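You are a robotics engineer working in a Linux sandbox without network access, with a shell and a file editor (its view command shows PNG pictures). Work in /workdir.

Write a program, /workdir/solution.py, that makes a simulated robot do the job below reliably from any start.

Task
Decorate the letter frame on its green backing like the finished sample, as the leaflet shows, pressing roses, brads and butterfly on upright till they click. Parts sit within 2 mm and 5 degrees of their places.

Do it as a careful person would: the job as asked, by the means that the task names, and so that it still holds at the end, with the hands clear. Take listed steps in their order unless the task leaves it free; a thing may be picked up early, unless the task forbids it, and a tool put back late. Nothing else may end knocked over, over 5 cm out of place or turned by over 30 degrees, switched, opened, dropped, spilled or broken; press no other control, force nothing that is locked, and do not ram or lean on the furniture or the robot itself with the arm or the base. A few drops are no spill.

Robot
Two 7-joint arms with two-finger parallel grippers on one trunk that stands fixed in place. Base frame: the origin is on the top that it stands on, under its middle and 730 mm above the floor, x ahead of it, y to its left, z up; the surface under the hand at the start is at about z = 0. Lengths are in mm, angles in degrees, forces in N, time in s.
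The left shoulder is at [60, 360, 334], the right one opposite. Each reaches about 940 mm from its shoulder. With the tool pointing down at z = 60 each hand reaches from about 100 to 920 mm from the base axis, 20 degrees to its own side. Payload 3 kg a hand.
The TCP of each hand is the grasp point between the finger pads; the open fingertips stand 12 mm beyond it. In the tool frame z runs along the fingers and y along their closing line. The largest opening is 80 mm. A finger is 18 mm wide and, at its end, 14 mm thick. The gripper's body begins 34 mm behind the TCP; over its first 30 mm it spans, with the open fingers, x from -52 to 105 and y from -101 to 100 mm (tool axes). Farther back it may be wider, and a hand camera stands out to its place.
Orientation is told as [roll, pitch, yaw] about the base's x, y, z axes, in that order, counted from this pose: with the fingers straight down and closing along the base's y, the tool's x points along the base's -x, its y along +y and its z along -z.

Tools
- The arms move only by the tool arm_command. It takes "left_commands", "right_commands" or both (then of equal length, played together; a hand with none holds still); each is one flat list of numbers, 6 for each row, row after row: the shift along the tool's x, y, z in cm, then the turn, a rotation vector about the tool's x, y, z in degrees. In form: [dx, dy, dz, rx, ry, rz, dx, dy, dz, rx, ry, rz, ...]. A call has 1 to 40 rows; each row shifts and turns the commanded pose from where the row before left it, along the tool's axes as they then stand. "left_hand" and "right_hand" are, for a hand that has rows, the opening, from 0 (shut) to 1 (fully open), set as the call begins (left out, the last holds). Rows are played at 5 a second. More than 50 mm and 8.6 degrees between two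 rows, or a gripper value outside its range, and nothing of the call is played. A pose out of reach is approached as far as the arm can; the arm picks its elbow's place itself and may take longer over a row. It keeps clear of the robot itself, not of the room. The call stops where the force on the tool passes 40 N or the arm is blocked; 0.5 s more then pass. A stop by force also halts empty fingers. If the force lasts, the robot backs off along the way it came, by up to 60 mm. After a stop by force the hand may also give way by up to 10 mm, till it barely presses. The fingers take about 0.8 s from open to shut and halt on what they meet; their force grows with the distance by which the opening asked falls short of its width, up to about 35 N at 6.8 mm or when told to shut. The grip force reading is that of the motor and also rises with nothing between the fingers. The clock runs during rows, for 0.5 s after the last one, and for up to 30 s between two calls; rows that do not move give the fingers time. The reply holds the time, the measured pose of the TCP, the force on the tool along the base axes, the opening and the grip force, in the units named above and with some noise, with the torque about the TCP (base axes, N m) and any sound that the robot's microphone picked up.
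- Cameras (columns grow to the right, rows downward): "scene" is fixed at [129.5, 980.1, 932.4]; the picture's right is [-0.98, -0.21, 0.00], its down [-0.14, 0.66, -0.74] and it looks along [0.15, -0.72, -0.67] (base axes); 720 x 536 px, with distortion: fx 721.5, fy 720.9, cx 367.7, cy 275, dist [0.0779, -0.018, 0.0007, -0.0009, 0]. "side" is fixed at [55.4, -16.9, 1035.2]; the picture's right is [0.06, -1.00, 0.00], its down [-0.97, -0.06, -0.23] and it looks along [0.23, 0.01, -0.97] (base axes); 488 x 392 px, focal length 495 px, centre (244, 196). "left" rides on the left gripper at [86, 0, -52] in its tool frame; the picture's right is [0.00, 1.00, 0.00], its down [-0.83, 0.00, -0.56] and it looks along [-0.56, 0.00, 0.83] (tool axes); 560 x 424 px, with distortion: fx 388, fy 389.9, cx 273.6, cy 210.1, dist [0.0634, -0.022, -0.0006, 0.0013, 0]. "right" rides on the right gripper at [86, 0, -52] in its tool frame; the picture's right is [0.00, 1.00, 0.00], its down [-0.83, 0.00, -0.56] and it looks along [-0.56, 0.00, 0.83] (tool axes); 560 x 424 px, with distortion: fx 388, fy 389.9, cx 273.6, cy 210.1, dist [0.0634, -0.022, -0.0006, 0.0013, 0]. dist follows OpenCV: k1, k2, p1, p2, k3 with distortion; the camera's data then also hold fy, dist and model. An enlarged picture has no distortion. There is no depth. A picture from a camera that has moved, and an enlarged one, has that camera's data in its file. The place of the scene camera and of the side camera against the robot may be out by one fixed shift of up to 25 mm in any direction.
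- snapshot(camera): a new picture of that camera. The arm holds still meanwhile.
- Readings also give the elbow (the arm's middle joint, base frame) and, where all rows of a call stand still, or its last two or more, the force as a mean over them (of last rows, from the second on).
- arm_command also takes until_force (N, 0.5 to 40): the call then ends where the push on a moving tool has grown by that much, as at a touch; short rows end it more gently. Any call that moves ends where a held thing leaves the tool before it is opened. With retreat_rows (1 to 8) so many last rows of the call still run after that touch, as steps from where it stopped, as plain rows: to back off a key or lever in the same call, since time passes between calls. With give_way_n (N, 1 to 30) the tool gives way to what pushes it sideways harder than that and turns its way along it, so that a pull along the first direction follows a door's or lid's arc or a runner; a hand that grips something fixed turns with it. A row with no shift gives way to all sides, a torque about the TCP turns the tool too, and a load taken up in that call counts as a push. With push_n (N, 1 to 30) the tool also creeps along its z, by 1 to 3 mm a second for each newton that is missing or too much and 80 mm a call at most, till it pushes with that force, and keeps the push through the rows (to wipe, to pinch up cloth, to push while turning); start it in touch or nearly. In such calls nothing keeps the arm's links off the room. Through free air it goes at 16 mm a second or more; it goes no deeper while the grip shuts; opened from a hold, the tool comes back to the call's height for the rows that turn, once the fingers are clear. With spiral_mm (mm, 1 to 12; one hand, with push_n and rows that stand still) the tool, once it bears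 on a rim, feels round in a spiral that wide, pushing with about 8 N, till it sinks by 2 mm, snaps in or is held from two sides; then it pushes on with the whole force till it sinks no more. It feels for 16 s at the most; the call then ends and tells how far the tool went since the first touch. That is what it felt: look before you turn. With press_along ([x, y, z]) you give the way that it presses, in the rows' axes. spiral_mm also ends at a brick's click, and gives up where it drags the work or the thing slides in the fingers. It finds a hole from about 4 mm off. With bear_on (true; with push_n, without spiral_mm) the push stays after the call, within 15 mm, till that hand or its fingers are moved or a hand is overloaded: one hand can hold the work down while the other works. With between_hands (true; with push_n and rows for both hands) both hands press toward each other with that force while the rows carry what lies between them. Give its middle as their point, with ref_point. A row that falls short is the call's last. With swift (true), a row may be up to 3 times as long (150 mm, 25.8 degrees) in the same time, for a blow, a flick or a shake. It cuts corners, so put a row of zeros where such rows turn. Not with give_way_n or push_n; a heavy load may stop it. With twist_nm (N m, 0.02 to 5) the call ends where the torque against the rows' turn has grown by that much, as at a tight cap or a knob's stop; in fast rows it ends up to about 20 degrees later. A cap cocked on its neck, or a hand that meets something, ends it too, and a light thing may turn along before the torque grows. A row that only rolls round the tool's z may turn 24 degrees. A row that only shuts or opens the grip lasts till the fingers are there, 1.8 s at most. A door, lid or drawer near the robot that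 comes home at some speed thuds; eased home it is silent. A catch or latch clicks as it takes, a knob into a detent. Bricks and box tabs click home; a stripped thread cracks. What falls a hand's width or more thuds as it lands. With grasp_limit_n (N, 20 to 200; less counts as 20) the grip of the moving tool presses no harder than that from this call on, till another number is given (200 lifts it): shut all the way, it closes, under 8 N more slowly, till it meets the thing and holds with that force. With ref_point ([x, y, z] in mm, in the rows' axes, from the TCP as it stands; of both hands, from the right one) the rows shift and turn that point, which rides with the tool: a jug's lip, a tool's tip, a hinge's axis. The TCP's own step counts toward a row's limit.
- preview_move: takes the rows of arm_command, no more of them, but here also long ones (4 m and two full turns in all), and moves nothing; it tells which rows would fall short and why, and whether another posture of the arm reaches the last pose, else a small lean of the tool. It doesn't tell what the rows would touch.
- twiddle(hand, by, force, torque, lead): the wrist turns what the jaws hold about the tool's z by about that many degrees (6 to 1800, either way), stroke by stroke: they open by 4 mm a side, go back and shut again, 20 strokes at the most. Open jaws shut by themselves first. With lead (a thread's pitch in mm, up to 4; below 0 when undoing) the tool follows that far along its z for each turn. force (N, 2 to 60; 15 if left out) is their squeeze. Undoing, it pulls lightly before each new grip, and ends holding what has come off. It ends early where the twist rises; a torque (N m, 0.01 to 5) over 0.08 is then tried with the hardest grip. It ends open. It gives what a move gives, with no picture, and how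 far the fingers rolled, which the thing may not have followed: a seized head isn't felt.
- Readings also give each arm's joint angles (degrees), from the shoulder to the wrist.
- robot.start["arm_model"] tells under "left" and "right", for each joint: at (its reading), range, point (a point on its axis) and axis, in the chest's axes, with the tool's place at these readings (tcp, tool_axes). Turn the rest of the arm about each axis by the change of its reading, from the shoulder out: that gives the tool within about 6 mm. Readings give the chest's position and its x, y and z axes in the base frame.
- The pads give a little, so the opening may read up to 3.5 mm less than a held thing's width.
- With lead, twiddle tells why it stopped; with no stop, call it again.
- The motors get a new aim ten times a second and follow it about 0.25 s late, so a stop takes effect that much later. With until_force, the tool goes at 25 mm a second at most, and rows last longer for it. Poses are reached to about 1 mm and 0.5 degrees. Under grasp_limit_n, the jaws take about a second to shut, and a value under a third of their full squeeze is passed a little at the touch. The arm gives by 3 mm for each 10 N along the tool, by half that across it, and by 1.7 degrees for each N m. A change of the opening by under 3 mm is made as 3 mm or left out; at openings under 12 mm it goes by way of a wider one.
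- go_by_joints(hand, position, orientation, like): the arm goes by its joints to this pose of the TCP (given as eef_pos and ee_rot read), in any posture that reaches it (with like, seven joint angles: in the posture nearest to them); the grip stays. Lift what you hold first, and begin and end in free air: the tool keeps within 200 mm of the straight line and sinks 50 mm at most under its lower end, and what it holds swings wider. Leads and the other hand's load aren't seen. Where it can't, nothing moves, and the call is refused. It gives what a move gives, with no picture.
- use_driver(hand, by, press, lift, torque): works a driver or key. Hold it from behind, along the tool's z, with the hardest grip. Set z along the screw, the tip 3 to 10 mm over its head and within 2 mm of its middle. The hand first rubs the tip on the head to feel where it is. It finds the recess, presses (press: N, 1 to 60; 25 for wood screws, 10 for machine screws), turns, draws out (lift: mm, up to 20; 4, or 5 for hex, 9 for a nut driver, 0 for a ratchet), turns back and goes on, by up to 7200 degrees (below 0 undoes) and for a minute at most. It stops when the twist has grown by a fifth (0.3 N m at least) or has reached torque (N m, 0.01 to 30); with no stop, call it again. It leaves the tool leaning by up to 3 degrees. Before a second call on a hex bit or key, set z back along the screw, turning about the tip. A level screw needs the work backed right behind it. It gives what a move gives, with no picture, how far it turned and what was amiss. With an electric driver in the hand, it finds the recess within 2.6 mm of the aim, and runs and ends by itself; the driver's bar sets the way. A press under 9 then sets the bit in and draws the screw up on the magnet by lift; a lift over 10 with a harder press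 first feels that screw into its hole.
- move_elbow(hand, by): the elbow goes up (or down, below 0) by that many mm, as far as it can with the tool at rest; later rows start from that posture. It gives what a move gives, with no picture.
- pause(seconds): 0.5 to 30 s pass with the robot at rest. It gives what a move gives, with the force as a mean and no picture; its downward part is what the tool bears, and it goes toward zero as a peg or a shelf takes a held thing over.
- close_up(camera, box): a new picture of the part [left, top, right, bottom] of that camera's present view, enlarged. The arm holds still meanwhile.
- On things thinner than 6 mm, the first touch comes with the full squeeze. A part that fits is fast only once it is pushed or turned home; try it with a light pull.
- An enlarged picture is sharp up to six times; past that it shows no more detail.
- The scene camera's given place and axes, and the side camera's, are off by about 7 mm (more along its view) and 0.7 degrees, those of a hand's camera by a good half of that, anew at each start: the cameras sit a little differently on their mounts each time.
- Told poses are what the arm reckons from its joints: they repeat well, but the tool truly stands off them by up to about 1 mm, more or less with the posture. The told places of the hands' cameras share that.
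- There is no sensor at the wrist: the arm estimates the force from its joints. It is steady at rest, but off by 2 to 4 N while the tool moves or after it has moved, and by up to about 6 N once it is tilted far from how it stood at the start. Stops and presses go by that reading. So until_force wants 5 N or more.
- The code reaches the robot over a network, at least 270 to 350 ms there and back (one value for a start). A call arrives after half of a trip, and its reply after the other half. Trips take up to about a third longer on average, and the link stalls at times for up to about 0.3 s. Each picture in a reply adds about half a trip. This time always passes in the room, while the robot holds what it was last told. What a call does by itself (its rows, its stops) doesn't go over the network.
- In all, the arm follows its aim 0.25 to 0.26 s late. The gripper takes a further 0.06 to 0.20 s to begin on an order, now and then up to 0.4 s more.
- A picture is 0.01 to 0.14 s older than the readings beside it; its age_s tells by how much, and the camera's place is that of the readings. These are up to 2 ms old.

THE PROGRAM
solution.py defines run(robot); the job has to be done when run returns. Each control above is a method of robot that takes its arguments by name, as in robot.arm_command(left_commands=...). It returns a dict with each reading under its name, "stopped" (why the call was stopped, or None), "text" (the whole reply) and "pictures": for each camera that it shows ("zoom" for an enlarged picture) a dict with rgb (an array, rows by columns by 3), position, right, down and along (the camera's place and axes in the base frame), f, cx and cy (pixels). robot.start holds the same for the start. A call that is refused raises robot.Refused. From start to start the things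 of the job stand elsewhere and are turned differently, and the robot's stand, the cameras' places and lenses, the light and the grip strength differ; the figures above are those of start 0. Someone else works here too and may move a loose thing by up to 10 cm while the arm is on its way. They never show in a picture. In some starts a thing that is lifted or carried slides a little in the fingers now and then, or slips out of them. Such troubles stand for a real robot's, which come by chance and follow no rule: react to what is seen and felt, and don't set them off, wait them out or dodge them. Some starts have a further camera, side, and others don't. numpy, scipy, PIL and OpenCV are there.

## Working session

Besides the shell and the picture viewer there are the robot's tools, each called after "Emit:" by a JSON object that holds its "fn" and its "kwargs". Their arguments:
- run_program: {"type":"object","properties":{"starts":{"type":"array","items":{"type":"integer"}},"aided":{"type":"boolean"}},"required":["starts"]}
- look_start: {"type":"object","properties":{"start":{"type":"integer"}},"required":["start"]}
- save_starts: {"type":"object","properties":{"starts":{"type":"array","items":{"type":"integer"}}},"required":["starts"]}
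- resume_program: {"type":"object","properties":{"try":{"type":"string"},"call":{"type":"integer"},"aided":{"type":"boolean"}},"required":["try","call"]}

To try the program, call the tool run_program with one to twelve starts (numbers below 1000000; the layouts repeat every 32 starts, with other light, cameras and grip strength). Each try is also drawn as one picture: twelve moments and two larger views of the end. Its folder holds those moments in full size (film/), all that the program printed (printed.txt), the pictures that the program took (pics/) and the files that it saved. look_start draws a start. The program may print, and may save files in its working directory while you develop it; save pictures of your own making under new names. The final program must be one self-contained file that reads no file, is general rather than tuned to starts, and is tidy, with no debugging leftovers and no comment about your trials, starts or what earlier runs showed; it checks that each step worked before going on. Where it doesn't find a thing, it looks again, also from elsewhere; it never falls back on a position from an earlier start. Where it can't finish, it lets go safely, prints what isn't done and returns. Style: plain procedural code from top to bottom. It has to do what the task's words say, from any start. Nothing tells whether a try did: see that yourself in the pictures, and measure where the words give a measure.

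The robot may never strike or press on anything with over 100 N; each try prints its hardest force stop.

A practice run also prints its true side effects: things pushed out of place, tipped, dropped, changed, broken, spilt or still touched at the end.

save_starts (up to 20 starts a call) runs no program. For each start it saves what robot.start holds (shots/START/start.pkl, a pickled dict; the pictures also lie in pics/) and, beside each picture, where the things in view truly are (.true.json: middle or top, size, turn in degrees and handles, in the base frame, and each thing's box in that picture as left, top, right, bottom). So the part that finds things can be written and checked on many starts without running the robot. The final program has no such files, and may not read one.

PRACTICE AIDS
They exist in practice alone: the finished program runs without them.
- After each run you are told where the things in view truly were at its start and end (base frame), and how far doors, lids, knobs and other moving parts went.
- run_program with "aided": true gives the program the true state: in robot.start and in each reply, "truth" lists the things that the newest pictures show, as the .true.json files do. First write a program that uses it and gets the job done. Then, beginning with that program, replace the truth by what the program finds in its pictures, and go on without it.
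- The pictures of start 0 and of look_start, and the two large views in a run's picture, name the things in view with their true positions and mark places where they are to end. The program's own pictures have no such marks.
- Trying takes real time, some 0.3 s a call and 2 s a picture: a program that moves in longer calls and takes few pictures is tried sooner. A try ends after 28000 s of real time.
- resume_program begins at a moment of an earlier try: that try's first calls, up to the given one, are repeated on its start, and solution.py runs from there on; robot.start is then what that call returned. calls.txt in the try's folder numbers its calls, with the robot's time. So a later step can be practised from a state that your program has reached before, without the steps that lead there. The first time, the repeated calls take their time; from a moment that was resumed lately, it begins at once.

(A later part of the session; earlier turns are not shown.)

```bash
cd /workdir && ls && wc -l src/*
```

```text
G.pkl
an1.py
an2.py
an3.py
ba.py
ba2.py
build.py
cals.pkl
data.py
dev_head.py
exp1.py
exp_room.py
grips.py
inst.py
kin.py
lg.sh
mkresume.py
mktab.py
mock.py
mod1.py
mod2.py
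mod3.py
montage.py
pics
ref.pkl
rj.py
rows.pkl
run1.py
run2.py
run3.py
run4.py
run5.py
run6.py
run7.py
run8.py
runs
shots
sol_dev020.py
solution.py
src
src_ctx6
src_ctx8
src_old3
src_old4
stages.py
start0
t1.py
t2.py
t3.py
t4.py
t5.py
t6.py
t7.py
t8.py
t9.py
t_cal.py
tables.json
tables0.py
tr1.py
tr2.py
truth.py
v
vw.py
xlib.py
yb.json
   13 src/00_head.py
  183 src/10_arm.py
  212 src/20_motion.py
   92 src/30_pictures.py
  125 src/35_edges.py
   59 src/40_tables.py
   92 src/42_shapes.py
   61 src/44_kinds.py
   74 src/45_fitting.py
  149 src/50_spotting.py
  241 src/55_search.py
  182 src/60_planning.py
  204 src/70_handling.py
  104 src/80_seating.py
  137 src/90_run.py
 1928 total
```

```bash
cd /workdir && cat src/00_head.py src/10_arm.py src/20_motion.py src/30_pictures.py
```

```text
"""Decorates the letter frame: finds the parts with the hand cameras and sets them on their pegs in the leaflet's order."""
import re
from itertools import product
from types import SimpleNamespace

import cv2
import numpy as np
from numpy.linalg import norm
from scipy.interpolate import CubicSpline
from scipy.optimize import least_squares
from scipy.spatial.transform import Rotation


# ---------------------------------------------------------------- geometry

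UP = np.array([0.0, 0.0, 1.0])
DOWN = np.diag([-1.0, 1.0, -1.0])


def turn(axis, degrees):
    """Rotation matrices about x, y or z (axis 0, 1, 2) for one angle or many."""
    a = np.radians(degrees)
    i, j = (axis + 1) % 3, (axis + 2) % 3
    R = np.zeros(np.shape(a) + (3, 3))
    R[..., axis, axis] = 1
    R[..., i, i] = R[..., j, j] = np.cos(a)
    R[..., j, i] = np.sin(a)
    R[..., i, j] = -np.sin(a)
    return R


def twist(vector):
    """Rotation matrix of a rotation vector in degrees."""
    return Rotation.from_rotvec(vector, degrees=True).as_matrix()


def twist_of(R):
    return Rotation.from_matrix(R).as_rotvec(degrees=True)


def tool_axes(yaw, lean=0.0, roll=0.0):
    """Tool pointing down; a positive lean tips it about its closing line, raising the camera."""
    return turn(2, yaw) @ turn(1, lean) @ turn(0, roll) @ DOWN


def wrap(degrees, period=360.0):
    return (degrees + period / 2) % period - period / 2


def unit(v):
    return v / np.maximum(norm(v, axis=-1, keepdims=True), 1e-9)


def heading(v):
    return np.degrees(np.arctan2(v[1], v[0]))


def within(points, width, height, u=0.0, v=0.0):
    return (abs(points[..., 0] - u) < width / 2) & (abs(points[..., 1] - v) < height / 2)


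def tilt_of(R):
    return np.degrees(np.arctan2(norm(R[:2, 2]), R[2, 2]))


# ---------------------------------------------------------------- the arms' model

HANDS = ("left", "right")
OTHER = {"left": "right", "right": "left"}
MIRROR = {"left": -1.0, "right": 1.0}
SHOULDER = {"left": np.array([60.0, 360.0, 334.0]), "right": np.array([60.0, -360.0, 334.0])}
LINKS = [(0, 0, 0), (0, 0, -90), (0, 316, 90), (82.5, 0, 90), (-82.5, 384, -90), (0, 0, 90), (88, 0, 90)]
JOINT_LOW = np.array([-164.0, -99, -164, 6, -125, -12, -209])
JOINT_HIGH = np.array([164.0, 99, 164, 169, 125, 179, 119])
REST = np.array([0.0, -42, 0, 115, 0, 107, 0])

# Balls that cover an arm: link, centre in that link's axes, radius. Link 7 is the tool.
ARM_BALLS = np.array(
    [(1, 0, 0, z, 62) for z in (-65, 0, 65)]
    + [(2, 0, 0, z, 60) for z in (-230, -170, -110)] + [(2, 35, 35, -55, 58)]
    + [(3, 0, 0, z, 60) for z in (-52, 0, 52)] + [(3, -45, 45, 30, 58)]
    + [(4, 0, 0, -285, 60), (4, 0, 15, -225, 58), (4, 0, 60, -165, 40), (4, 0, 80, -115, 32),
       (4, 0, 80, -65, 38), (4, 0, 65, 0, 54), (4, 0, 0, 0, 54)]
    + [(6, 0, 0, z, 47) for z in (-35, 5, 45, 70)] + [(6, 38, 38, 80, 26), (6, 50, 50, 80, 22)], float)
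TOOL_BALLS = np.array(
    [(7, 0, y, z, 25) for y in (-80, -48, -16, 16, 48, 80) for z in (-58, -98)]
    + [(7, -36, 0, -58, 21), (7, 55, 0, -74, 12), (7, 87, 0, -54, 20)], float)
NO_LOAD = np.zeros((0, 5))
FINGERTIP = 12.0


def link_frames(hand, joints):
    """Origins and axes of the seven links and the tool for each row of joint readings."""
    s = MIRROR[hand]
    q = np.atleast_2d(joints) * [s, 1, s, -1, s, -1, s] + [0, 0, 0, 0, 0, 180, 45 * s]
    p, R = np.tile(SHOULDER[hand], (len(q), 1)), np.tile(np.eye(3), (len(q), 1, 1))
    origins, axes = [], []
    for i, (a, d, alpha) in enumerate(LINKS):
        p = p + R[:, :, 0] * a
        R = R @ turn(0, alpha) @ turn(2, q[:, i])
        p = p + R[:, :, 2] * d
        origins.append(p)
        axes.append(R)
    origins.append(p + R[:, :, 2] * 207)
    axes.append(R @ turn(2, 180 - 45 * s))
    return np.stack(origins, 1), np.stack(axes, 1)


def postures(hand, p, R, step=6.0):
    """All joint readings that put the tool at this pose, the last joint taken in steps."""
    s = MIRROR[hand]
    q7 = np.arange(-162, 163, step)
    R6 = R @ turn(2, 45 * s - 180 - q7) @ turn(0, -90)
    v = SHOULDER[hand] - (p - 207 * R[:, 2] - 88 * R6[:, :, 0])
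    upper, fore = np.hypot(316, 82.5), np.hypot(384, 82.5)
    bend = (upper ** 2 + fore ** 2 - (v * v).sum(1)) / (2 * upper * fore)
    q4 = np.arccos(np.clip(bend, -1, 1)) - np.arctan(82.5 / 316) - np.arctan(82.5 / 384) - np.pi
    across = np.sign(82.5 - 82.5 * np.cos(q4) - 316 * np.sin(q4))
    v6 = np.einsum("nij,ni->nj", R6, v)
    along = (82.5 * np.sin(q4) - 316 * np.cos(q4) - 384) / np.hypot(v6[:, 0], v6[:, 1])
    ok = (abs(bend) < 1) & (abs(along) < 1)
    q4, q7, R6, v, v6, across, along = (a[ok] for a in (np.degrees(q4), q7, R6, v, v6, across, along))
    found = []
    for wrist in (1, -1):
        q6 = np.degrees(np.arctan2(v6[:, 0], v6[:, 1]) + wrist * np.arccos(along))
        R5 = R6 @ turn(2, -q6) @ turn(0, -90)
        v5 = np.einsum("nij,ni->jn", R5, v)
        q5 = -np.degrees(np.arctan2(v5[1] * across, v5[0] * across))
        R3 = R5 @ turn(2, -q5) @ turn(0, 90) @ turn(2, -q4) @ turn(0, -90)
        for e in (1, -1):
            q1 = np.degrees(np.arctan2(e * R3[:, 1, 2], e * R3[:, 0, 2]))
            q2 = e * np.degrees(np.arccos(np.clip(R3[:, 2, 2], -1, 1)))
            q3 = np.degrees(np.arctan2(e * R3[:, 2, 1], -e * R3[:, 2, 0]))
            found.append(np.c_[s * q1, q2, s * q3, -q4, s * q5, wrap(180 - q6), s * q7 - 45])
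    J = np.concatenate(found)
    return J[((J > JOINT_LOW + 1) & (J < JOINT_HIGH - 1)).all(1)]


def ball_centres(hand, joints, balls):
    origins, axes = link_frames(hand, joints)
    link = balls[:, 0].astype(int)
    return origins[:, link] + np.einsum("nkij,kj->nki", axes[:, link], balls[:, 1:4])


def box_distance(c, low, high):
    return norm(np.maximum(np.maximum(np.subtract(low, c), c - high), 0), axis=-1)


def room_distance(job, c):
    """Distance of points from the walls, the cupboard, the leaflet and sample, the pole and the fixed cameras."""
    x, y, z = c[..., 0], c[..., 1], c[..., 2]
    middle = job.backing.p[1]
    display = np.maximum.reduce([(520 + 0.5 * z - x) / 1.118, z - 272, y - middle - 370])
    rise = np.maximum(z - 120, 0)
    pole = np.hypot(x + 0.09 * rise, y) - 22 - 0.2 * rise
    foot = np.minimum(box_distance(c, (-125, -30, 85), (72, 30, 122)), np.maximum(np.hypot(x, y) - 47, z - 90))
    chair = np.maximum(x + 170, z - 260)
    cameras = [norm(c - place, axis=-1) - 60 for place in job.fixed_cameras]
    cupboard = np.hypot(np.maximum(495 - x, 0), np.maximum(825 - z, 0))
    bracket = np.maximum(0.63 * (750 - x) + 0.776 * (715 - z), 560 - x)
    return np.minimum.reduce([745 - x, y - middle + 625, display, pole, foot, chair, cupboard, bracket] + cameras)


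def column_distance(hand, c):
    """Distance of points from the space round an arm's foot and column that the controller keeps free."""
    r = np.hypot(c[..., 0] - 60, c[..., 1] - 0.99 * SHOULDER[hand][1])
    drums = [np.stack([r - radius, c[..., 2] - top]) for radius, top in ((102, 95), (91, 146), (70, 300))]
    return np.min([np.minimum(d.max(0), 0) + norm(np.maximum(d, 0), axis=0) for d in drums], 0)


def clearance(job, hand, joints, floor=0.0, other=REST, opening=80.0):
    """Free space round an arm and its load in each posture: to the room, the other arm, itself and a level floor."""
    balls = np.r_[ARM_BALLS, TOOL_BALLS, [(7, 0, side * (opening / 2 + 6), 0, 13) for side in (-1, 0, 1)], job.load[hand]]
    link, radius = balls[:, 0], balls[:, 4]
    c = ball_centres(hand, joints, balls)
    fixed = np.minimum.reduce([room_distance(job, c), column_distance(OTHER[hand], c), c[..., 2] - floor])
    fixed[:, link >= 4] = np.minimum(fixed[:, link >= 4], column_distance(hand, c[:, link >= 4]))
    gaps = [(fixed - radius).min(1)]
    far = np.r_[ARM_BALLS, TOOL_BALLS]
    wrist, inner = (link >= 6) | (link == 4) & (balls[:, 3] > -100), link <= 2
    for a, ra, b, rb in [(c[:, wrist], radius[wrist], c[:, inner], radius[inner]),
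                         (c, radius + 30, ball_centres(OTHER[hand], other, far), far[:, 4])]:
        squared = (a * a).sum(2)[:, :, None] + (b * b).sum(2)[:, None] - 2 * a @ b.transpose(0, 2, 1)
        gaps.append((np.sqrt(np.maximum(squared, 0)) - ra[:, None] - rb).min((1, 2)))
    return np.minimum.reduce(gaps)


def strain(hand, joints):
    """How awkward each posture is: near a joint's end, near a singularity, or with the elbow swung out."""
    origins, axes = link_frames(hand, joints)
    spin = axes[:, :7, :, 2]
    jacobian = np.concatenate([np.cross(spin, origins[:, 7:] - origins[:, :7]) / 300, spin], 2)
    weakest = np.linalg.svd(jacobian, compute_uv=False)[:, -1]
    room = np.minimum(joints - JOINT_LOW, JOINT_HIGH - joints) / [15, 12, 15, 9, 15, 12, 20]
    return (np.maximum(1 - room, 0) ** 2 @ [10, 10, 10, 4, 10, 10, 10] + 6 * np.maximum(1 - weakest / 0.2, 0) ** 2
            + (joints[:, 2] / 110) ** 2 + (joints[:, 4] / 160) ** 2 + (joints[:, 0] / 130) ** 2)
# ---------------------------------------------------------------- moving

CRUISE_FLOOR = 44.0
TOUCH = 8.0
STILL = [0.0] * 6
MOST_ROWS = 40


class Setback(Exception):
    """A step did not come off; the caller looks again and tries anew."""


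def pose(job, hand):
    """The tool's measured place and axes."""
    turned = Rotation.from_euler("xyz", job.now[hand + "_ee_rot"], degrees=True).as_matrix()
    return job.now[hand + "_eef_pos"] + job.bias[hand], turned @ DOWN


def joints_now(job, hand):
    return np.array(job.now[hand + "_joint angles"], float)


def opening_now(job, hand):
    return job.now[hand + "_opening"]


def forget(job, part):
    job.loose = [other for other in job.loose if other is not part]


def lose(job, part, where):
    """Notes that a part is no longer where it was, and where to look for it first."""
    forget(job, part)
    job.lost_at = np.r_[where[:2], 0]


def loss_reported(job):
    return "left the tool" in str(job.now["stopped"])


def load_is_gone(job):
    """Whether the held part has left the fingers. A soft one is held too lightly to feel, so the camera decides."""
    part, opening = job.held, opening_now(job, job.hand)
    if KINDS[part.kind].soft:
        if loss_reported(job):
            sense_hold(job, firm_hold(part), part.share)
        return loss_reported(job) and part.share < 0.3
    return loss_reported(job) or opening < 4 or opening < part.grip - 0.5 and job.now[job.hand + "_finger_force"] < 1


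def command(job, hand, control, arguments):
    """Runs a control of the robot, listens for a part clicking on or popping off, and notices if the held part has gone."""
    try:
        job.now = control(**arguments)
    except job.robot.Refused as refusal:
        raise Setback(f"the arm refused a move: {refusal}") from None
    stopped, part = job.now["stopped"], job.held
    for sound in re.findall("snap|click|pop", " ".join(re.findall("heard.*", job.now["text"]))):
        job.clicked = sound != "pop"
    if stopped or "out of reach" in job.now["text"] or norm(pose(job, hand)[0] - job.aim[hand][0]) > 20:
        job.aim[hand] = pose(job, hand)
    if part and hand == job.hand and load_is_gone(job):
        job.held, job.load[hand] = None, NO_LOAD
        lose(job, part, pose(job, hand)[0])
        raise Setback(f"the {part.kind} has slipped out of the fingers")
    return stopped


def play(job, hand, rows, opening=None, **options):
    """One arm_command for one hand; gives the reason if it was stopped."""
    options[hand + "_commands"] = [float(v) for row in rows for v in row]
    if opening is not None:
        options[hand + "_hand"] = float(np.clip(opening / 80, 0, 1))
    return command(job, hand, job.robot.arm_command, options)


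def slide(job, hand, legs, rest=0, **options):
    """Moves the tool along straight legs, each given by the place and axes at its end and a speed."""
    rows = []
    for p, R, speed in legs:
        p0, R0 = job.aim[hand]
        spin = twist_of(R0.T @ R)
        count = int(np.ceil(max(norm(p - p0) / (0.2 * speed), norm(spin) / 8, 1)))
        rows += [np.r_[(R0 @ twist(spin * i / count)).T @ (p - p0) / count / 10, spin / count] for i in range(count)]
        job.aim[hand] = (p, R)
    rows += [STILL] * rest
    while len(rows) > MOST_ROWS:
        aim, first, rows = job.aim[hand], rows[:MOST_ROWS], rows[MOST_ROWS:]
        if play(job, hand, first, **options):
            return job.now["stopped"]
        job.aim[hand] = aim
    return play(job, hand, rows, **options)


def move(job, hand, p, R, **options):
    """A straight move through free air that has to arrive."""
    if slide(job, hand, [(p, R, 150)], 1, **options) and loss_reported(job):
        slide(job, hand, [(p, R, 150)], 1, **options)
    if job.now["stopped"] or norm(pose(job, hand)[0] - p) > 4:
        raise Setback("the arm did not get to its place")


def descend(job, hand, legs, near, **options):
    """Goes down along legs till the tool touches something; tells whether it did.

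    The force reading jumps at times, so a stop that is not near the end counts only if it comes twice at one place.
    """
    last = np.inf
    for _ in range(5):
        if not slide(job, hand, legs, until_force=TOUCH, **options):
            return False
        z = pose(job, hand)[0][2]
        if last - z < 1 or z - legs[-1][0][2] < near:
            break
        last, legs = z, [leg for leg in legs if leg[0][2] < z]
    return True


def between(a, b, step=4.0):
    return np.linspace(a, b, int(abs(b - a).max() / step) + 2)


def way_is_free(job, hand, a, b, needed):
    return clearance(job, hand, between(a, b), CRUISE_FLOOR - needed, joints_now(job, OTHER[hand])).min() >= needed


def find_way(job, hand, start, goal):
    """Postures to pass through from start to goal, all clear of the room and the robot."""
    other = joints_now(job, OTHER[hand])
    most = clearance(job, hand, np.array([start, goal]), 0, other).min()
    for needed in (min(20, most - 2), min(8, most - 5)):
        if way_is_free(job, hand, start, goal, needed):
            return [goal]
        share = job.random.uniform(0, 1, (600, 1))
        vias = start + share * (goal - start) + job.random.normal(0, 1, (600, 7)) * job.random.uniform(3, 35, (600, 1))
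        vias += job.random.uniform(0, 1, (600, 1)) ** 2 * (REST - vias) * [1, 1, 1, 1, 0, 1, 0]
        vias = np.clip(vias, JOINT_LOW + 8, JOINT_HIGH - 8)
        vias = vias[clearance(job, hand, vias, CRUISE_FLOOR, other) > 25]
        vias = vias[np.argsort(norm(vias - start, axis=1) + norm(vias - goal, axis=1))][:120]
        outward, inward = [], []
        for via in vias:
            leaves, arrives = way_is_free(job, hand, start, via, needed), way_is_free(job, hand, via, goal, needed)
            if leaves and arrives:
                return [via, goal]
            if leaves or arrives:
                (outward if leaves else inward).append(via)
        for a in outward[:6]:
            for b in inward[:6]:
                if way_is_free(job, hand, a, b, needed):
                    return [a, b, goal]
    raise Setback("there is no free way for the arm")


def reach_by_joints(job, hand, p, R, posture):
    """Sends the arm by its joints to a pose; tells whether the controller took the order."""
    angles, before = Rotation.from_matrix(R @ DOWN).as_euler("xyz", degrees=True), job.now
    try:
        command(job, hand, job.robot.go_by_joints, {
            "hand": hand, "position": (p - job.bias[hand]).tolist(), "orientation": angles.tolist(), "like": posture.tolist()})
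    except Setback:
        if job.now is not before:
            raise
        return False
    job.aim[hand] = pose(job, hand) if job.now["stopped"] else (p, R)
    return True


def swing(job, hand, goal, target=None):
    """Takes the arm to a posture, in legs short enough to keep to the checked way.

    Where the controller will not go by the joints, the tool follows the same way by rows.
    """
    stops = [joints_now(job, hand)]
    for corner in find_way(job, hand, stops[0], goal):
        stops += list(between(stops[-1], corner, 75.0)[1:])
    for before, stop in zip(stops, stops[1:]):
        origins, axes = link_frames(hand, between(before, stop, 10.0)[1:])
        legs = [(p, R, 180) for p, R in zip(origins[:, 7], axes[:, 7])]
        if target and stop is stops[-1]:
            legs[-1] = (*target, 180)
        p, R, _ = legs[-1]
        if not reach_by_joints(job, hand, p, R, stop):
            slide(job, hand, legs, 1)
        elif loss_reported(job):
            reach_by_joints(job, hand, p, R, stop)
        if job.now["stopped"] or norm(pose(job, hand)[0] - p) > 8:
            raise Setback("the arm was stopped on its way")


def park(job, hand):
    if abs(joints_now(job, hand) - REST).max() > 5:
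        swing(job, hand, REST)


def best_posture(job, hand, p, R, near, floor=0.0, pull=1.0, opening=80.0):
    """The easiest posture for a tool pose, with a liking for those near a given one; and its cost."""
    J = postures(hand, p, R)
    if not len(J):
        return None, np.inf
    free = clearance(job, hand, J, floor, opening=opening)
    cost = strain(hand, J) + 6 * np.maximum(1 - free / 25, 0) ** 2 + 8 * np.maximum(3 - free, 0)
    elbow_room = room_distance(job, link_frames(hand, J)[0][:, 3]) - 60
    cost += pull * (norm(J - near, axis=1) / 150) ** 2 + 20 * np.maximum(1 - elbow_room / 90, 0) ** 2
    return J[np.argmin(cost)], cost.min()


def go_to(job, hand, p, R, posture):
    """Takes the tool through free air to a pose, after getting the other arm out of the way."""
    park(job, OTHER[hand])
    job.hand = hand
    swing(job, hand, posture, (p, R))
    play(job, hand, [STILL])
# ---------------------------------------------------------------- pictures

CAMERA_PLACE = np.array([86.0, 0.0, -52.0])
CAMERA_AXES = np.array([[0, 1, 0], [-1, 0, 0], [0, 0, 1]]) @ turn(1, 34.26)
FINGER_BLOCKS = [(-0.3, 15.5, -10, 13), (8, 22, -22, -6), (13, 29, -40, -16)]


def view_of(picture, fix, cast, tcp, opening):
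    """A picture with its camera's corrected place, the slopes of its colours and what the fingers hide."""
    R = twist(twist_of(np.array([picture[k] for k in ("right", "down", "along")], float).T @ CAMERA_AXES))
    view = SimpleNamespace(rgb=picture["rgb"], f=picture["f"], centre=np.array([picture["cx"], picture["cy"]]),
                           tool=(tcp, R), opening=opening, cast=cast, directions=None)
    view.tones = cv2.GaussianBlur(np.log(view.rgb.astype(np.float32) + 20), (0, 0), 0.9)
    view.slopes = [cv2.Sobel(view.tones, -1, dx, 1 - dx, scale=1 / 8) for dx in (1, 0)]
    view.grain = 0.008 + 1.5 * np.median(norm(view.slopes[0], axis=2))
    correct(view, fix)
    view.hidden = np.zeros(view.rgb.shape[:2], np.uint8)
    for side in (-1, 1):
        for inner, outer, back, front in FINGER_BLOCKS:
            block = [(x, side * (opening / 2 + y), z) for x in (-10, 10) for y in (inner, outer) for z in (back, front)]
            cv2.fillConvexPoly(view.hidden, cv2.convexHull(project(view, block @ R.T + tcp).astype(np.int32)), 1)
    return view


def correct(view, fix):
    """Applies a camera's mounting error: a shift and a turn, both in its own axes."""
    p, R = view.tool
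    view.position = p + R @ (CAMERA_PLACE + fix[:3] @ CAMERA_AXES)
    view.axes = twist(fix[3:]).T @ CAMERA_AXES @ R.T


def project(view, points):
    q = (points - view.position) @ view.axes.T
    return q[..., :2] / np.maximum(q[..., 2:], 1) * view.f + view.centre


def on_level(view, pixels, z):
    """Where the rays through these pixels meet a level plane."""
    rays = (pixels - view.centre) / view.f @ view.axes[:2] + view.axes[2]
    return view.position + rays * (z - view.position[2]) / rays[..., 2:]


def sample(image, pixels):
    """The image's values at a table of pixel places; zero outside it."""
    return cv2.remap(image, pixels.astype(np.float32), None, cv2.INTER_LINEAR)


def in_picture(view, pixels, margin=2):
    return ((pixels > margin) & (pixels < np.array(view.rgb.shape[1::-1]) - 1 - margin)).all(-1)


def photograph(job, hand, point=None, size=None):
    """A picture by a hand's camera: its whole view, or enlarged to show so many mm round a point."""
    box = np.array([0.0, 0, 560, 420])
    if point is not None:
        p, R = pose(job, hand)
        q = CAMERA_AXES @ (R.T @ (point - p) - CAMERA_PLACE)
        lens, fix = job.lens[hand], job.fix[hand]
        q = twist(fix[3:]).T @ (q - fix[:3])
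        half = np.clip(size / 2 * lens["f"] / q[2], 35, 210) * np.array([4 / 3, 1])
        middle = np.clip(q[:2] / q[2] * lens["f"] + [lens["cx"], lens["cy"]], half, [560, 424] - half)
        box = np.clip(np.r_[middle - half, middle + half], 0, [560, 424, 560, 424])
    picture = job.robot.close_up(camera=hand, box=box.tolist())["pictures"]["zoom"]
    return view_of(picture, job.fix[hand], job.cast[hand], pose(job, hand)[0], opening_now(job, hand))


def viewpoint(point, yaw, lean, slant, distance):
    """The tool's pose from which its camera sees a point from that far, slanted that much from the vertical."""
    R = tool_axes(yaw, lean)
    return point + distance * turn(2, yaw) @ turn(1, -slant) @ UP - R @ CAMERA_PLACE, R


def stand_to_see(job, hands, point, stances, yaws=range(0, 360, 30)):
    """Takes a camera to the handiest of these stances (lean, slant, distance; the first is liked best)."""
    choices = []
    for hand in hands:
        for rank, stance in enumerate(stances):
            for yaw in yaws:
                p, R = viewpoint(point, yaw, *stance)
                if min(room_distance(job, p), column_distance(hand, p)) > 15:
                    J, cost = best_posture(job, hand, p, R, joints_now(job, hand), CRUISE_FLOOR)
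                    choices.append((cost + 1.5 * rank, hand, yaw, J, p, R))
            if choices and min(c[0] for c in choices) < 1.5 * rank + 2.5:
                break
    for cost, hand, yaw, J, p, R in sorted(choices, key=lambda c: c[0])[:6]:
        if cost < 20:
            try:
                go_to(job, hand, p, R, J)
                return hand, yaw
            except Setback as trouble:
                print(f"Trying another viewpoint: {trouble}")
    raise Setback("no viewpoint can be reached")
```

```bash
cd /workdir && cat src/44_kinds.py src/55_search.py
```

```text
SHAPES = make_shapes()


def kind_of(name, tint, tips, grips, awkward=(), waist=None, tipped=(), period=360, press=None, force=25, squeeze=80):
    """What there is to know about a kind of part.

    tint: its colour; tips: the lowest level for the fingertips, the one that its seat needs, and the highest;
    grips: the middle, direction and width of each grip that suits its seat; awkward: others, each with its drawback;
    waist: where a round part is held when it lies tipped over; tipped: the tilts at which it then rests;
    press: how it is pressed on, if it is to click; force and squeeze: how hard and how far the fingers may shut on it.
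    """
    return SimpleNamespace(shape=SHAPES[name], tint=np.array(tint), tips=tips, grips=[(*grip, 0) for grip in grips] + list(awkward),
                           waist=waist, tipped=tipped, period=period, press=press, force=force, squeeze=squeeze, soft=squeeze < 6)


def brad_kind(name, tint, width, waist, tipped, period=360, press="from above"):
    """A brad's rim has sixteen facets; it keeps its turn only when gripped across two of them."""
    grips = [(0, 0, angle, width) for angle in np.arange(11.25, 180, 22.5)]
    return kind_of(name, tint, (2.5, 4, 5.8), grips, (), waist, tipped, period, press, 40)


def rose_kind(name, tint, width, waist, tilt, press="held", squeeze=7.5):
    grips = [(0, 0, angle, width) for angle in range(0, 180, 15)]
    return kind_of(name, tint, (5, 6, 9), grips, (), waist, (tilt, 180), 360, press, 25, squeeze)


KINDS = {
    "frame": kind_of("frame", (-0.05, 0.03), (1.6, 1.6, 3), [(-60, 4, 0, 44), (60, 4, 0, 44), (0, 81, 90, 42), (0, -77, 90, 50)]),
    "curled swirl": kind_of("curled swirl", (0.40, -0.28), (3, 3, 6), [(1.9, -16.2, 44, 12.3), (0, 12, 0, 28.5)],
                            [(0.3, 15, 140, 25.8, 4), (0.2, 14.4, 160, 26.9, 4), (7.5, -21.1, 60, 11.8, 8), (0, 9.6, 30, 34.1, 14),
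                             (3, 0.2, 90, 55.3, 45)]),
    "long swirl": kind_of("long swirl", (0.42, -0.30), (3, 3, 6), [(8.4, 0.1, 174, 12.6), (6.6, -8.1, 164, 13)],
                          [(2.8, -18.2, 147, 13, 4), (-4.2, -25.8, 127, 12, 8), (8.8, 7.5, 2, 12.8, 6), (-3.7, 22, 30, 27, 25),
                           (-3, -0.2, 90, 67.6, 45), (-2.6, -4.6, 60, 67.1, 45)]),
    "letter": kind_of("letter", (0.44, -0.42), (6, 9.5, 10.3), [(0, 4, 0, 45.6)],
                      [(0, -9, 0, 50.5, 6), (-2.9, -0.8, 15, 49.6, 12), (2.9, -0.8, 165, 49.6, 12)]),
    "butterfly": kind_of("butterfly", (0.53, -0.56), (4.5, 7, 7.8), [(0, -1.1, 90, 26.5)],
                         [(0, 11, 0, 53.5, 8), (0, -9, 0, 40, 8), (3, 1.5, 31, 53, 6), (-3, 1.5, 149, 53, 6),
                          (16.5, 0.7, 76, 33.6, 8), (-16.5, 0.7, 104, 33.6, 8), (14.9, 1.8, 60, 33.3, 12), (-14.9, 1.8, 120, 33.3, 12)],
                         press="from above"),
    "collar": kind_of("collar", (-0.13, -0.43), (2, 2, 4),
                      [(*turn(2, a)[:2, 0] * 2.5, a + 1.4, 48.9) for a in range(0, 360, 72)], period=72, squeeze=0.9),
    "pearl": brad_kind("pearl", (0.10, -0.10), 14, 7, (98, 125, 150, 175), 1, "held"),
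    "brass brad": brad_kind("brass brad", (0.39, -0.64), 17.6, 5, (33, 90, 180)),
    "steel brad": brad_kind("steel brad", (0.12, -0.08), 17.6, 5, (33, 90, 180)),
    "teal rose": rose_kind("teal rose", (-0.32, -0.21), 23.6, 12, 62),
    "pink rose": rose_kind("pink rose", (0.52, 0.02), 32, 13, 45),
    "cream rose": rose_kind("cream rose", (0.11, -0.32), 35.8, 14, 38, "from above", 2.8)}

# The leaflet's order: each part, what it sits on, its place there, and how far its pegs stand up.
DESIGN = [
    ("frame", "backing", (0, 0, 0), 8),
    ("curled swirl", "frame", (-65, 70, 8), 5), ("long swirl", "frame", (65, -60, 8), 5), ("letter", "backing", (0, 0, 0), 5),
    ("butterfly", "frame", (0, 81, 8), 5), ("collar", "frame", (60, 40, 8), 13), ("collar", "frame", (-60, -26, 8), 13),
    ("pearl", "frame", (70, 78, 8), 5), ("pearl", "frame", (47, 89, 8), 5),
    ("brass brad", "frame", (-20, -75, 8), 5), ("steel brad", "frame", (4, -75, 8), 5), ("steel brad", "frame", (28, -75, 8), 5),
    ("teal rose", "frame", (-62, 21, 8), 5), ("teal rose", "frame", (63, -5, 8), 5), ("teal rose", "frame", (-55, -78, 8), 5),
    ("pink rose", "frame", (60, 40, 16), 5), ("cream rose", "frame", (-60, -26, 16), 5)]
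FRAME_PEGS = [(-74, 78, 13), (-59, 50, 13), (72.5, -45, 13), (63, -84, 13)] + [
    (u, v, z + rise) for kind, base, (u, v, z), rise in DESIGN if base == "frame" and "swirl" not in kind]
ORANGE_TINT = np.array([0.40, -0.635])
# ---------------------------------------------------------------- looking round

SMALL_KINDS = [kind for kind in KINDS if kind != "frame"]
OVERVIEW = [(34, 0, 430), (20, 14, 400), (45, -11, 400)]
NEARER = [(34, 0, 300), (45, -11, 300), (15, 19, 300)]
PIXELS = np.stack(np.meshgrid(np.arange(560), np.arange(420)), -1)


def backing_axes(job, points):
    return (points - job.backing.p) @ job.backing.R


def level_at(job, points, margin=0.0):
    """The height of the table, the mat, the backing in its jig or the frame under each point."""
    q, m = backing_axes(job, points), 2 * margin
    level = np.where(within(q, 196 + m, 236 + m), 14.0, 6.0 * within(q, 720 + m, 320 + m, 0, -20))
    if job.seats[0].part:
        level[within(q, 164 + m, 204 + m) & ~within(q, 76 - m, 112 - m, 0, 4)] = 22.0
    return level


def grounded(job, point):
    return np.r_[point[:2], level_at(job, point[None])]


def seated_parts(job):
    return [seat.part for seat in job.seats if seat.part]


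def find_backing(job):
    """Finds the backing roughly, from above."""
    views = []
    for hand, y, yaw in (("left", -30, 0), ("right", -150, 30), ("left", 150, -30)):
        try:
            stand_to_see(job, [hand], np.array([320.0, y, 0]), OVERVIEW, [yaw, yaw - 30, yaw + 30])
            views.append(photograph(job, hand))
            job.backing.p, job.backing.R = spot_backing(views)
            return
        except Setback as trouble:
            print(f"Looking for the backing again: {trouble}")
    raise Setback("the backing was not found")


def calibrate_hand(job, hand):
    """Looks at the backing from five sides to learn the camera's mounting and colour cast, and the arm's offset."""
    views = []
    for yaws, stance in (([-90, -75, -105], (30, 0, 300)), ([-60, -75, -90, -45], (0, 40, 200)), ([0, 15, -15], (0, 34, 200)),
                         ([60, 75, 90, 45], (0, 40, 200)), ([90, 75, 60], (30, 0, 220))):
        try:
            stand_to_see(job, [hand], job.backing.p, [stance], np.add(yaws, 35 * MIRROR[hand]))
            views.append(photograph(job, hand))
        except Setback as trouble:
            print(f"One view of the backing is left out: {trouble}")
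    fits = [calibrate(views, job.backing.p, job.backing.R @ turn(2, flip)) for flip in (0, 180) if len(views) > 2]
    fix, (p, R), agreement = max(fits, key=lambda fit: fit[2], default=(None, (None, None), 0))
    if agreement < 0.5:
        raise Setback(f"the {hand} camera could not be calibrated")
    orange = shape_of([], at_heights(rectangle(76, 112, 0, 4), 0))
    for view in views:
        correct(view, fix)
    job.cast[hand] += np.median([tint_under(view, outline_of(view, orange, p, R)) for view in views], 0) - ORANGE_TINT
    job.fix[hand], job.backing.R = fix, R
    if not job.calibrated:
        job.backing.p = np.r_[p[:2], 14.0]
    job.bias[hand] += job.backing.p - p
    job.aim[hand] = (job.aim[hand][0] + job.backing.p - p, job.aim[hand][1])
    job.calibrated.append(hand)


def open_table(job, view):
    """A mask of where a picture shows the table, short of the display and the robot's feet."""
    places = on_level(view, PIXELS, 8)
    free = (view.hidden == 0) & (room_distance(job, places) > 2) & (places[..., 0] > -40) & in_picture(view, PIXELS, 10)
    for z in (8, 70):
        for hand in HANDS:
            free &= column_distance(hand, on_level(view, PIXELS, z)) > -8 - z / 3
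    return free


def busy_spots(view):
    """For each pixel, how much the picture round it changes in every direction, as it does at a small part."""
    tones = cv2.GaussianBlur(np.log(cv2.medianBlur(view.rgb, 5).astype(np.float32) + 20), (0, 0), 1.4)
    gx, gy = (cv2.Sobel(tones, -1, dx, 1 - dx, scale=1 / 8) for dx in (1, 0))
    size = (gx * gx + gy * gy).sum(2) + 0.025 ** 2
    xx, xy, yy = (cv2.GaussianBlur((a * b).sum(2) / size, (0, 0), 5) for a, b in ((gx, gx), (gx, gy), (gy, gy)))
    return (xx + yy) / 2 - np.hypot((xx - yy) / 2, xy)


def middle_of(part):
    return part.p + part.R @ SHAPES[part.kind].middle


def covers(part, point):
    q = (point - part.p) @ part.R
    if part.kind == "frame":
        return within(q, 170, 210) and not within(q, 66, 102, 0, 4)
    return norm((point - middle_of(part))[:2]) < 0.6 * SHAPES[part.kind].radius + 3


def footprint(part, centre):
    """A plan of a part in cells of a millimetre, round a point."""
    shape = SHAPES[part.kind]
    return paint(np.zeros((300, 300), np.uint8), shape, (shape.cloud @ part.R.T + part.p - centre)[:, :2] + 150)


def exclude_each_other(a, b):
    """Whether two guesses claim the same spot. Two clear ones of different kinds may lie side by side."""
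    if a.kind == b.kind == "frame":
        return True
    if not covers(a, middle_of(b)) and not covers(b, middle_of(a)):
        return False
    first, second = footprint(a, a.p), footprint(b, a.p)
    return a.kind == b.kind or min(a.share, b.share) < 0.55 or (first & second).sum() > 0.2 * min(first.sum(), second.sum())


def note_part(job, part):
    """Adds a part to the loose ones, unless a likelier one is known in the same place."""
    if any(norm(middle_of(other) - middle_of(part)) < 7 for other in seated_parts(job)[1:]):
        return
    rivals = [other for other in job.loose if exclude_each_other(part, other)]
    if all(other.merit < part.merit for other in rivals):
        for rival in rivals:
            forget(job, rival)
        job.loose.append(part)


def on_work(job, points):
    return within(backing_axes(job, points), 212, 252)


def loose_of(job, kind):
    return [part for part in job.loose if part.kind == kind]


def shortage(job, kind):
    """How many more parts of a kind are needed than are known."""
    return sum(seat.kind == kind and not seat.part for seat in job.seats) - len(loose_of(job, kind))


def survey(job, hand, wanted):
    """Finds the loose parts in a hand camera's present view, enlarging every spot that is not yet explained.

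    If one kind is wanted, the work is searched too, and the search ends with the first part of that kind.
    """
    view = photograph(job, hand)
    known = len(loose_of(job, wanted))
    frame = None if job.seats[0].part else spot_frame(view)
    if frame and within(backing_axes(job, frame.p), 1000, 560):
        note_part(job, frame)
    places = on_level(view, PIXELS, 12)
    spots = busy_spots(view) * open_table(job, view)
    spots *= spots > 0.24
    if wanted:
        spots *= (without(view, seated_parts(job)[1:], 3).hidden == 0) / (1 + norm(places - job.lost_at, axis=2) / 150)
    else:
        spots *= ~on_work(job, places)
    for _ in range(30):
        spots[without(view, job.loose, 9).hidden > 0] = 0
        if spots.max() == 0 or len(loose_of(job, wanted)) > known:
            return
        peak = np.array(np.unravel_index(spots.argmax(), spots.shape)[::-1])
        point = grounded(job, on_level(view, peak, 12))
        point = grounded(job, on_level(view, peak, point[2] + 6))
        kinds = [wanted] if wanted in SMALL_KINDS and on_work(job, point) else SMALL_KINDS
        part = identify(without(photograph(job, hand, point, 130), job.loose), kinds, point, 12)
        if part and (part.share > 0.52 or not on_work(job, point)):
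            note_part(job, part)
        cv2.circle(spots, peak.tolist(), 3 if part and not covers(part, point) else 12, 0, -1)


def look_over(job, hands, point, stances, yaws, wanted=None):
    try:
        survey(job, stand_to_see(job, hands, point, stances, yaws)[0], wanted)
    except Setback as trouble:
        print(f"One look over the table is left out: {trouble}")


def sweep(job, hand):
    """Looks over a hand's half of the table."""
    for side in (345, 115):
        point = np.array([300.0, job.backing.p[1] - MIRROR[hand] * side, 0])
        look_over(job, [hand], point, OVERVIEW, MIRROR[hand] * np.array([90, 75, 105, -90]))


def loose_part(job, kind):
    """The loose part of a kind to take next.

    It first looks for one that was just lost; if then none is known, at the parts that may have been mistaken, and all over.
    """
    def look(point, stances):
        look_over(job, job.calibrated, point, stances, job.random.integers(0, 360, 8), kind)

    if job.lost_at is not None:
        for stances in (OVERVIEW, NEARER):
            if shortage(job, kind) > 0:
                look(job.lost_at, stances)
    doubtful = sorted((part for part in job.loose if shortage(job, part.kind) < 0), key=merit_of)
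    for part in doubtful[:6]:
        if not loose_of(job, kind):
            lose(job, part, part.p)
            look(job.lost_at, NEARER)
    places = [np.array([x, job.backing.p[1] + y, 0]) for x in (170, 420) for y in (-450, -220, 0, 220, 450)]
    for place in sorted(places, key=lambda place: place[0] if job.lost_at is None else norm(place - job.lost_at)):
        if not loose_of(job, kind):
            job.lost_at = place
            look(place, NEARER)
    job.lost_at = None
    return max(loose_of(job, kind), key=lambda part: (on_work(job, part.p), part.merit), default=None)


def carry_work(job, base, p, R):
    """Gives the backing or the frame a new pose, and takes the rest of the work along."""
    origin, turned = base.p, turn(2, heading(R[:, 0]) - heading(base.R[:, 0]))
    for part in [job.backing] + seated_parts(job):
        part.p, part.R = p + turned @ (part.p - origin), turned @ part.R


def fit_board(job, board, views, reach):
    """The pose of the backing or the frame in these pictures, past whatever sits on it; and the share of its edges seen."""
    views = [without(view, [part for part in seated_parts(job) if part is not board]) for view in views]
    p, R = np.r_[board.p[:2], 14.0], turn(2, heading(board.R[:, 0]))
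    return refine(views, SHAPES[board.kind], p, R, [0.3, 0.3, 2, 50, 50, 0.3], (reach, reach, 1.5, 1, 1, 0.6, 0.4, 0.4))


def locate_work(job, views, reach):
    """Measures the work anew, as the arm now stands; tells whether it shows where it should."""
    base = job.seats[0].part or job.backing
    p, R, share = fit_board(job, base, views, reach)
    if share > 0.35:
        carry_work(job, base, p, R)
    return share > 0.35


def find_work(job):
    """Finds the work anew from above, in case it has been shifted."""
    hand = stand_to_see(job, job.calibrated, job.backing.p, OVERVIEW)[0]
    view = photograph(job, hand)
    frame = spot_frame(without(view, job.loose)) if job.seats[0].part else None
    if frame:
        carry_work(job, job.seats[0].part, np.r_[frame.p[:2], 14.0], turn(2, heading(frame.R[:, 0])))
    locate_work(job, [view], 4)
```

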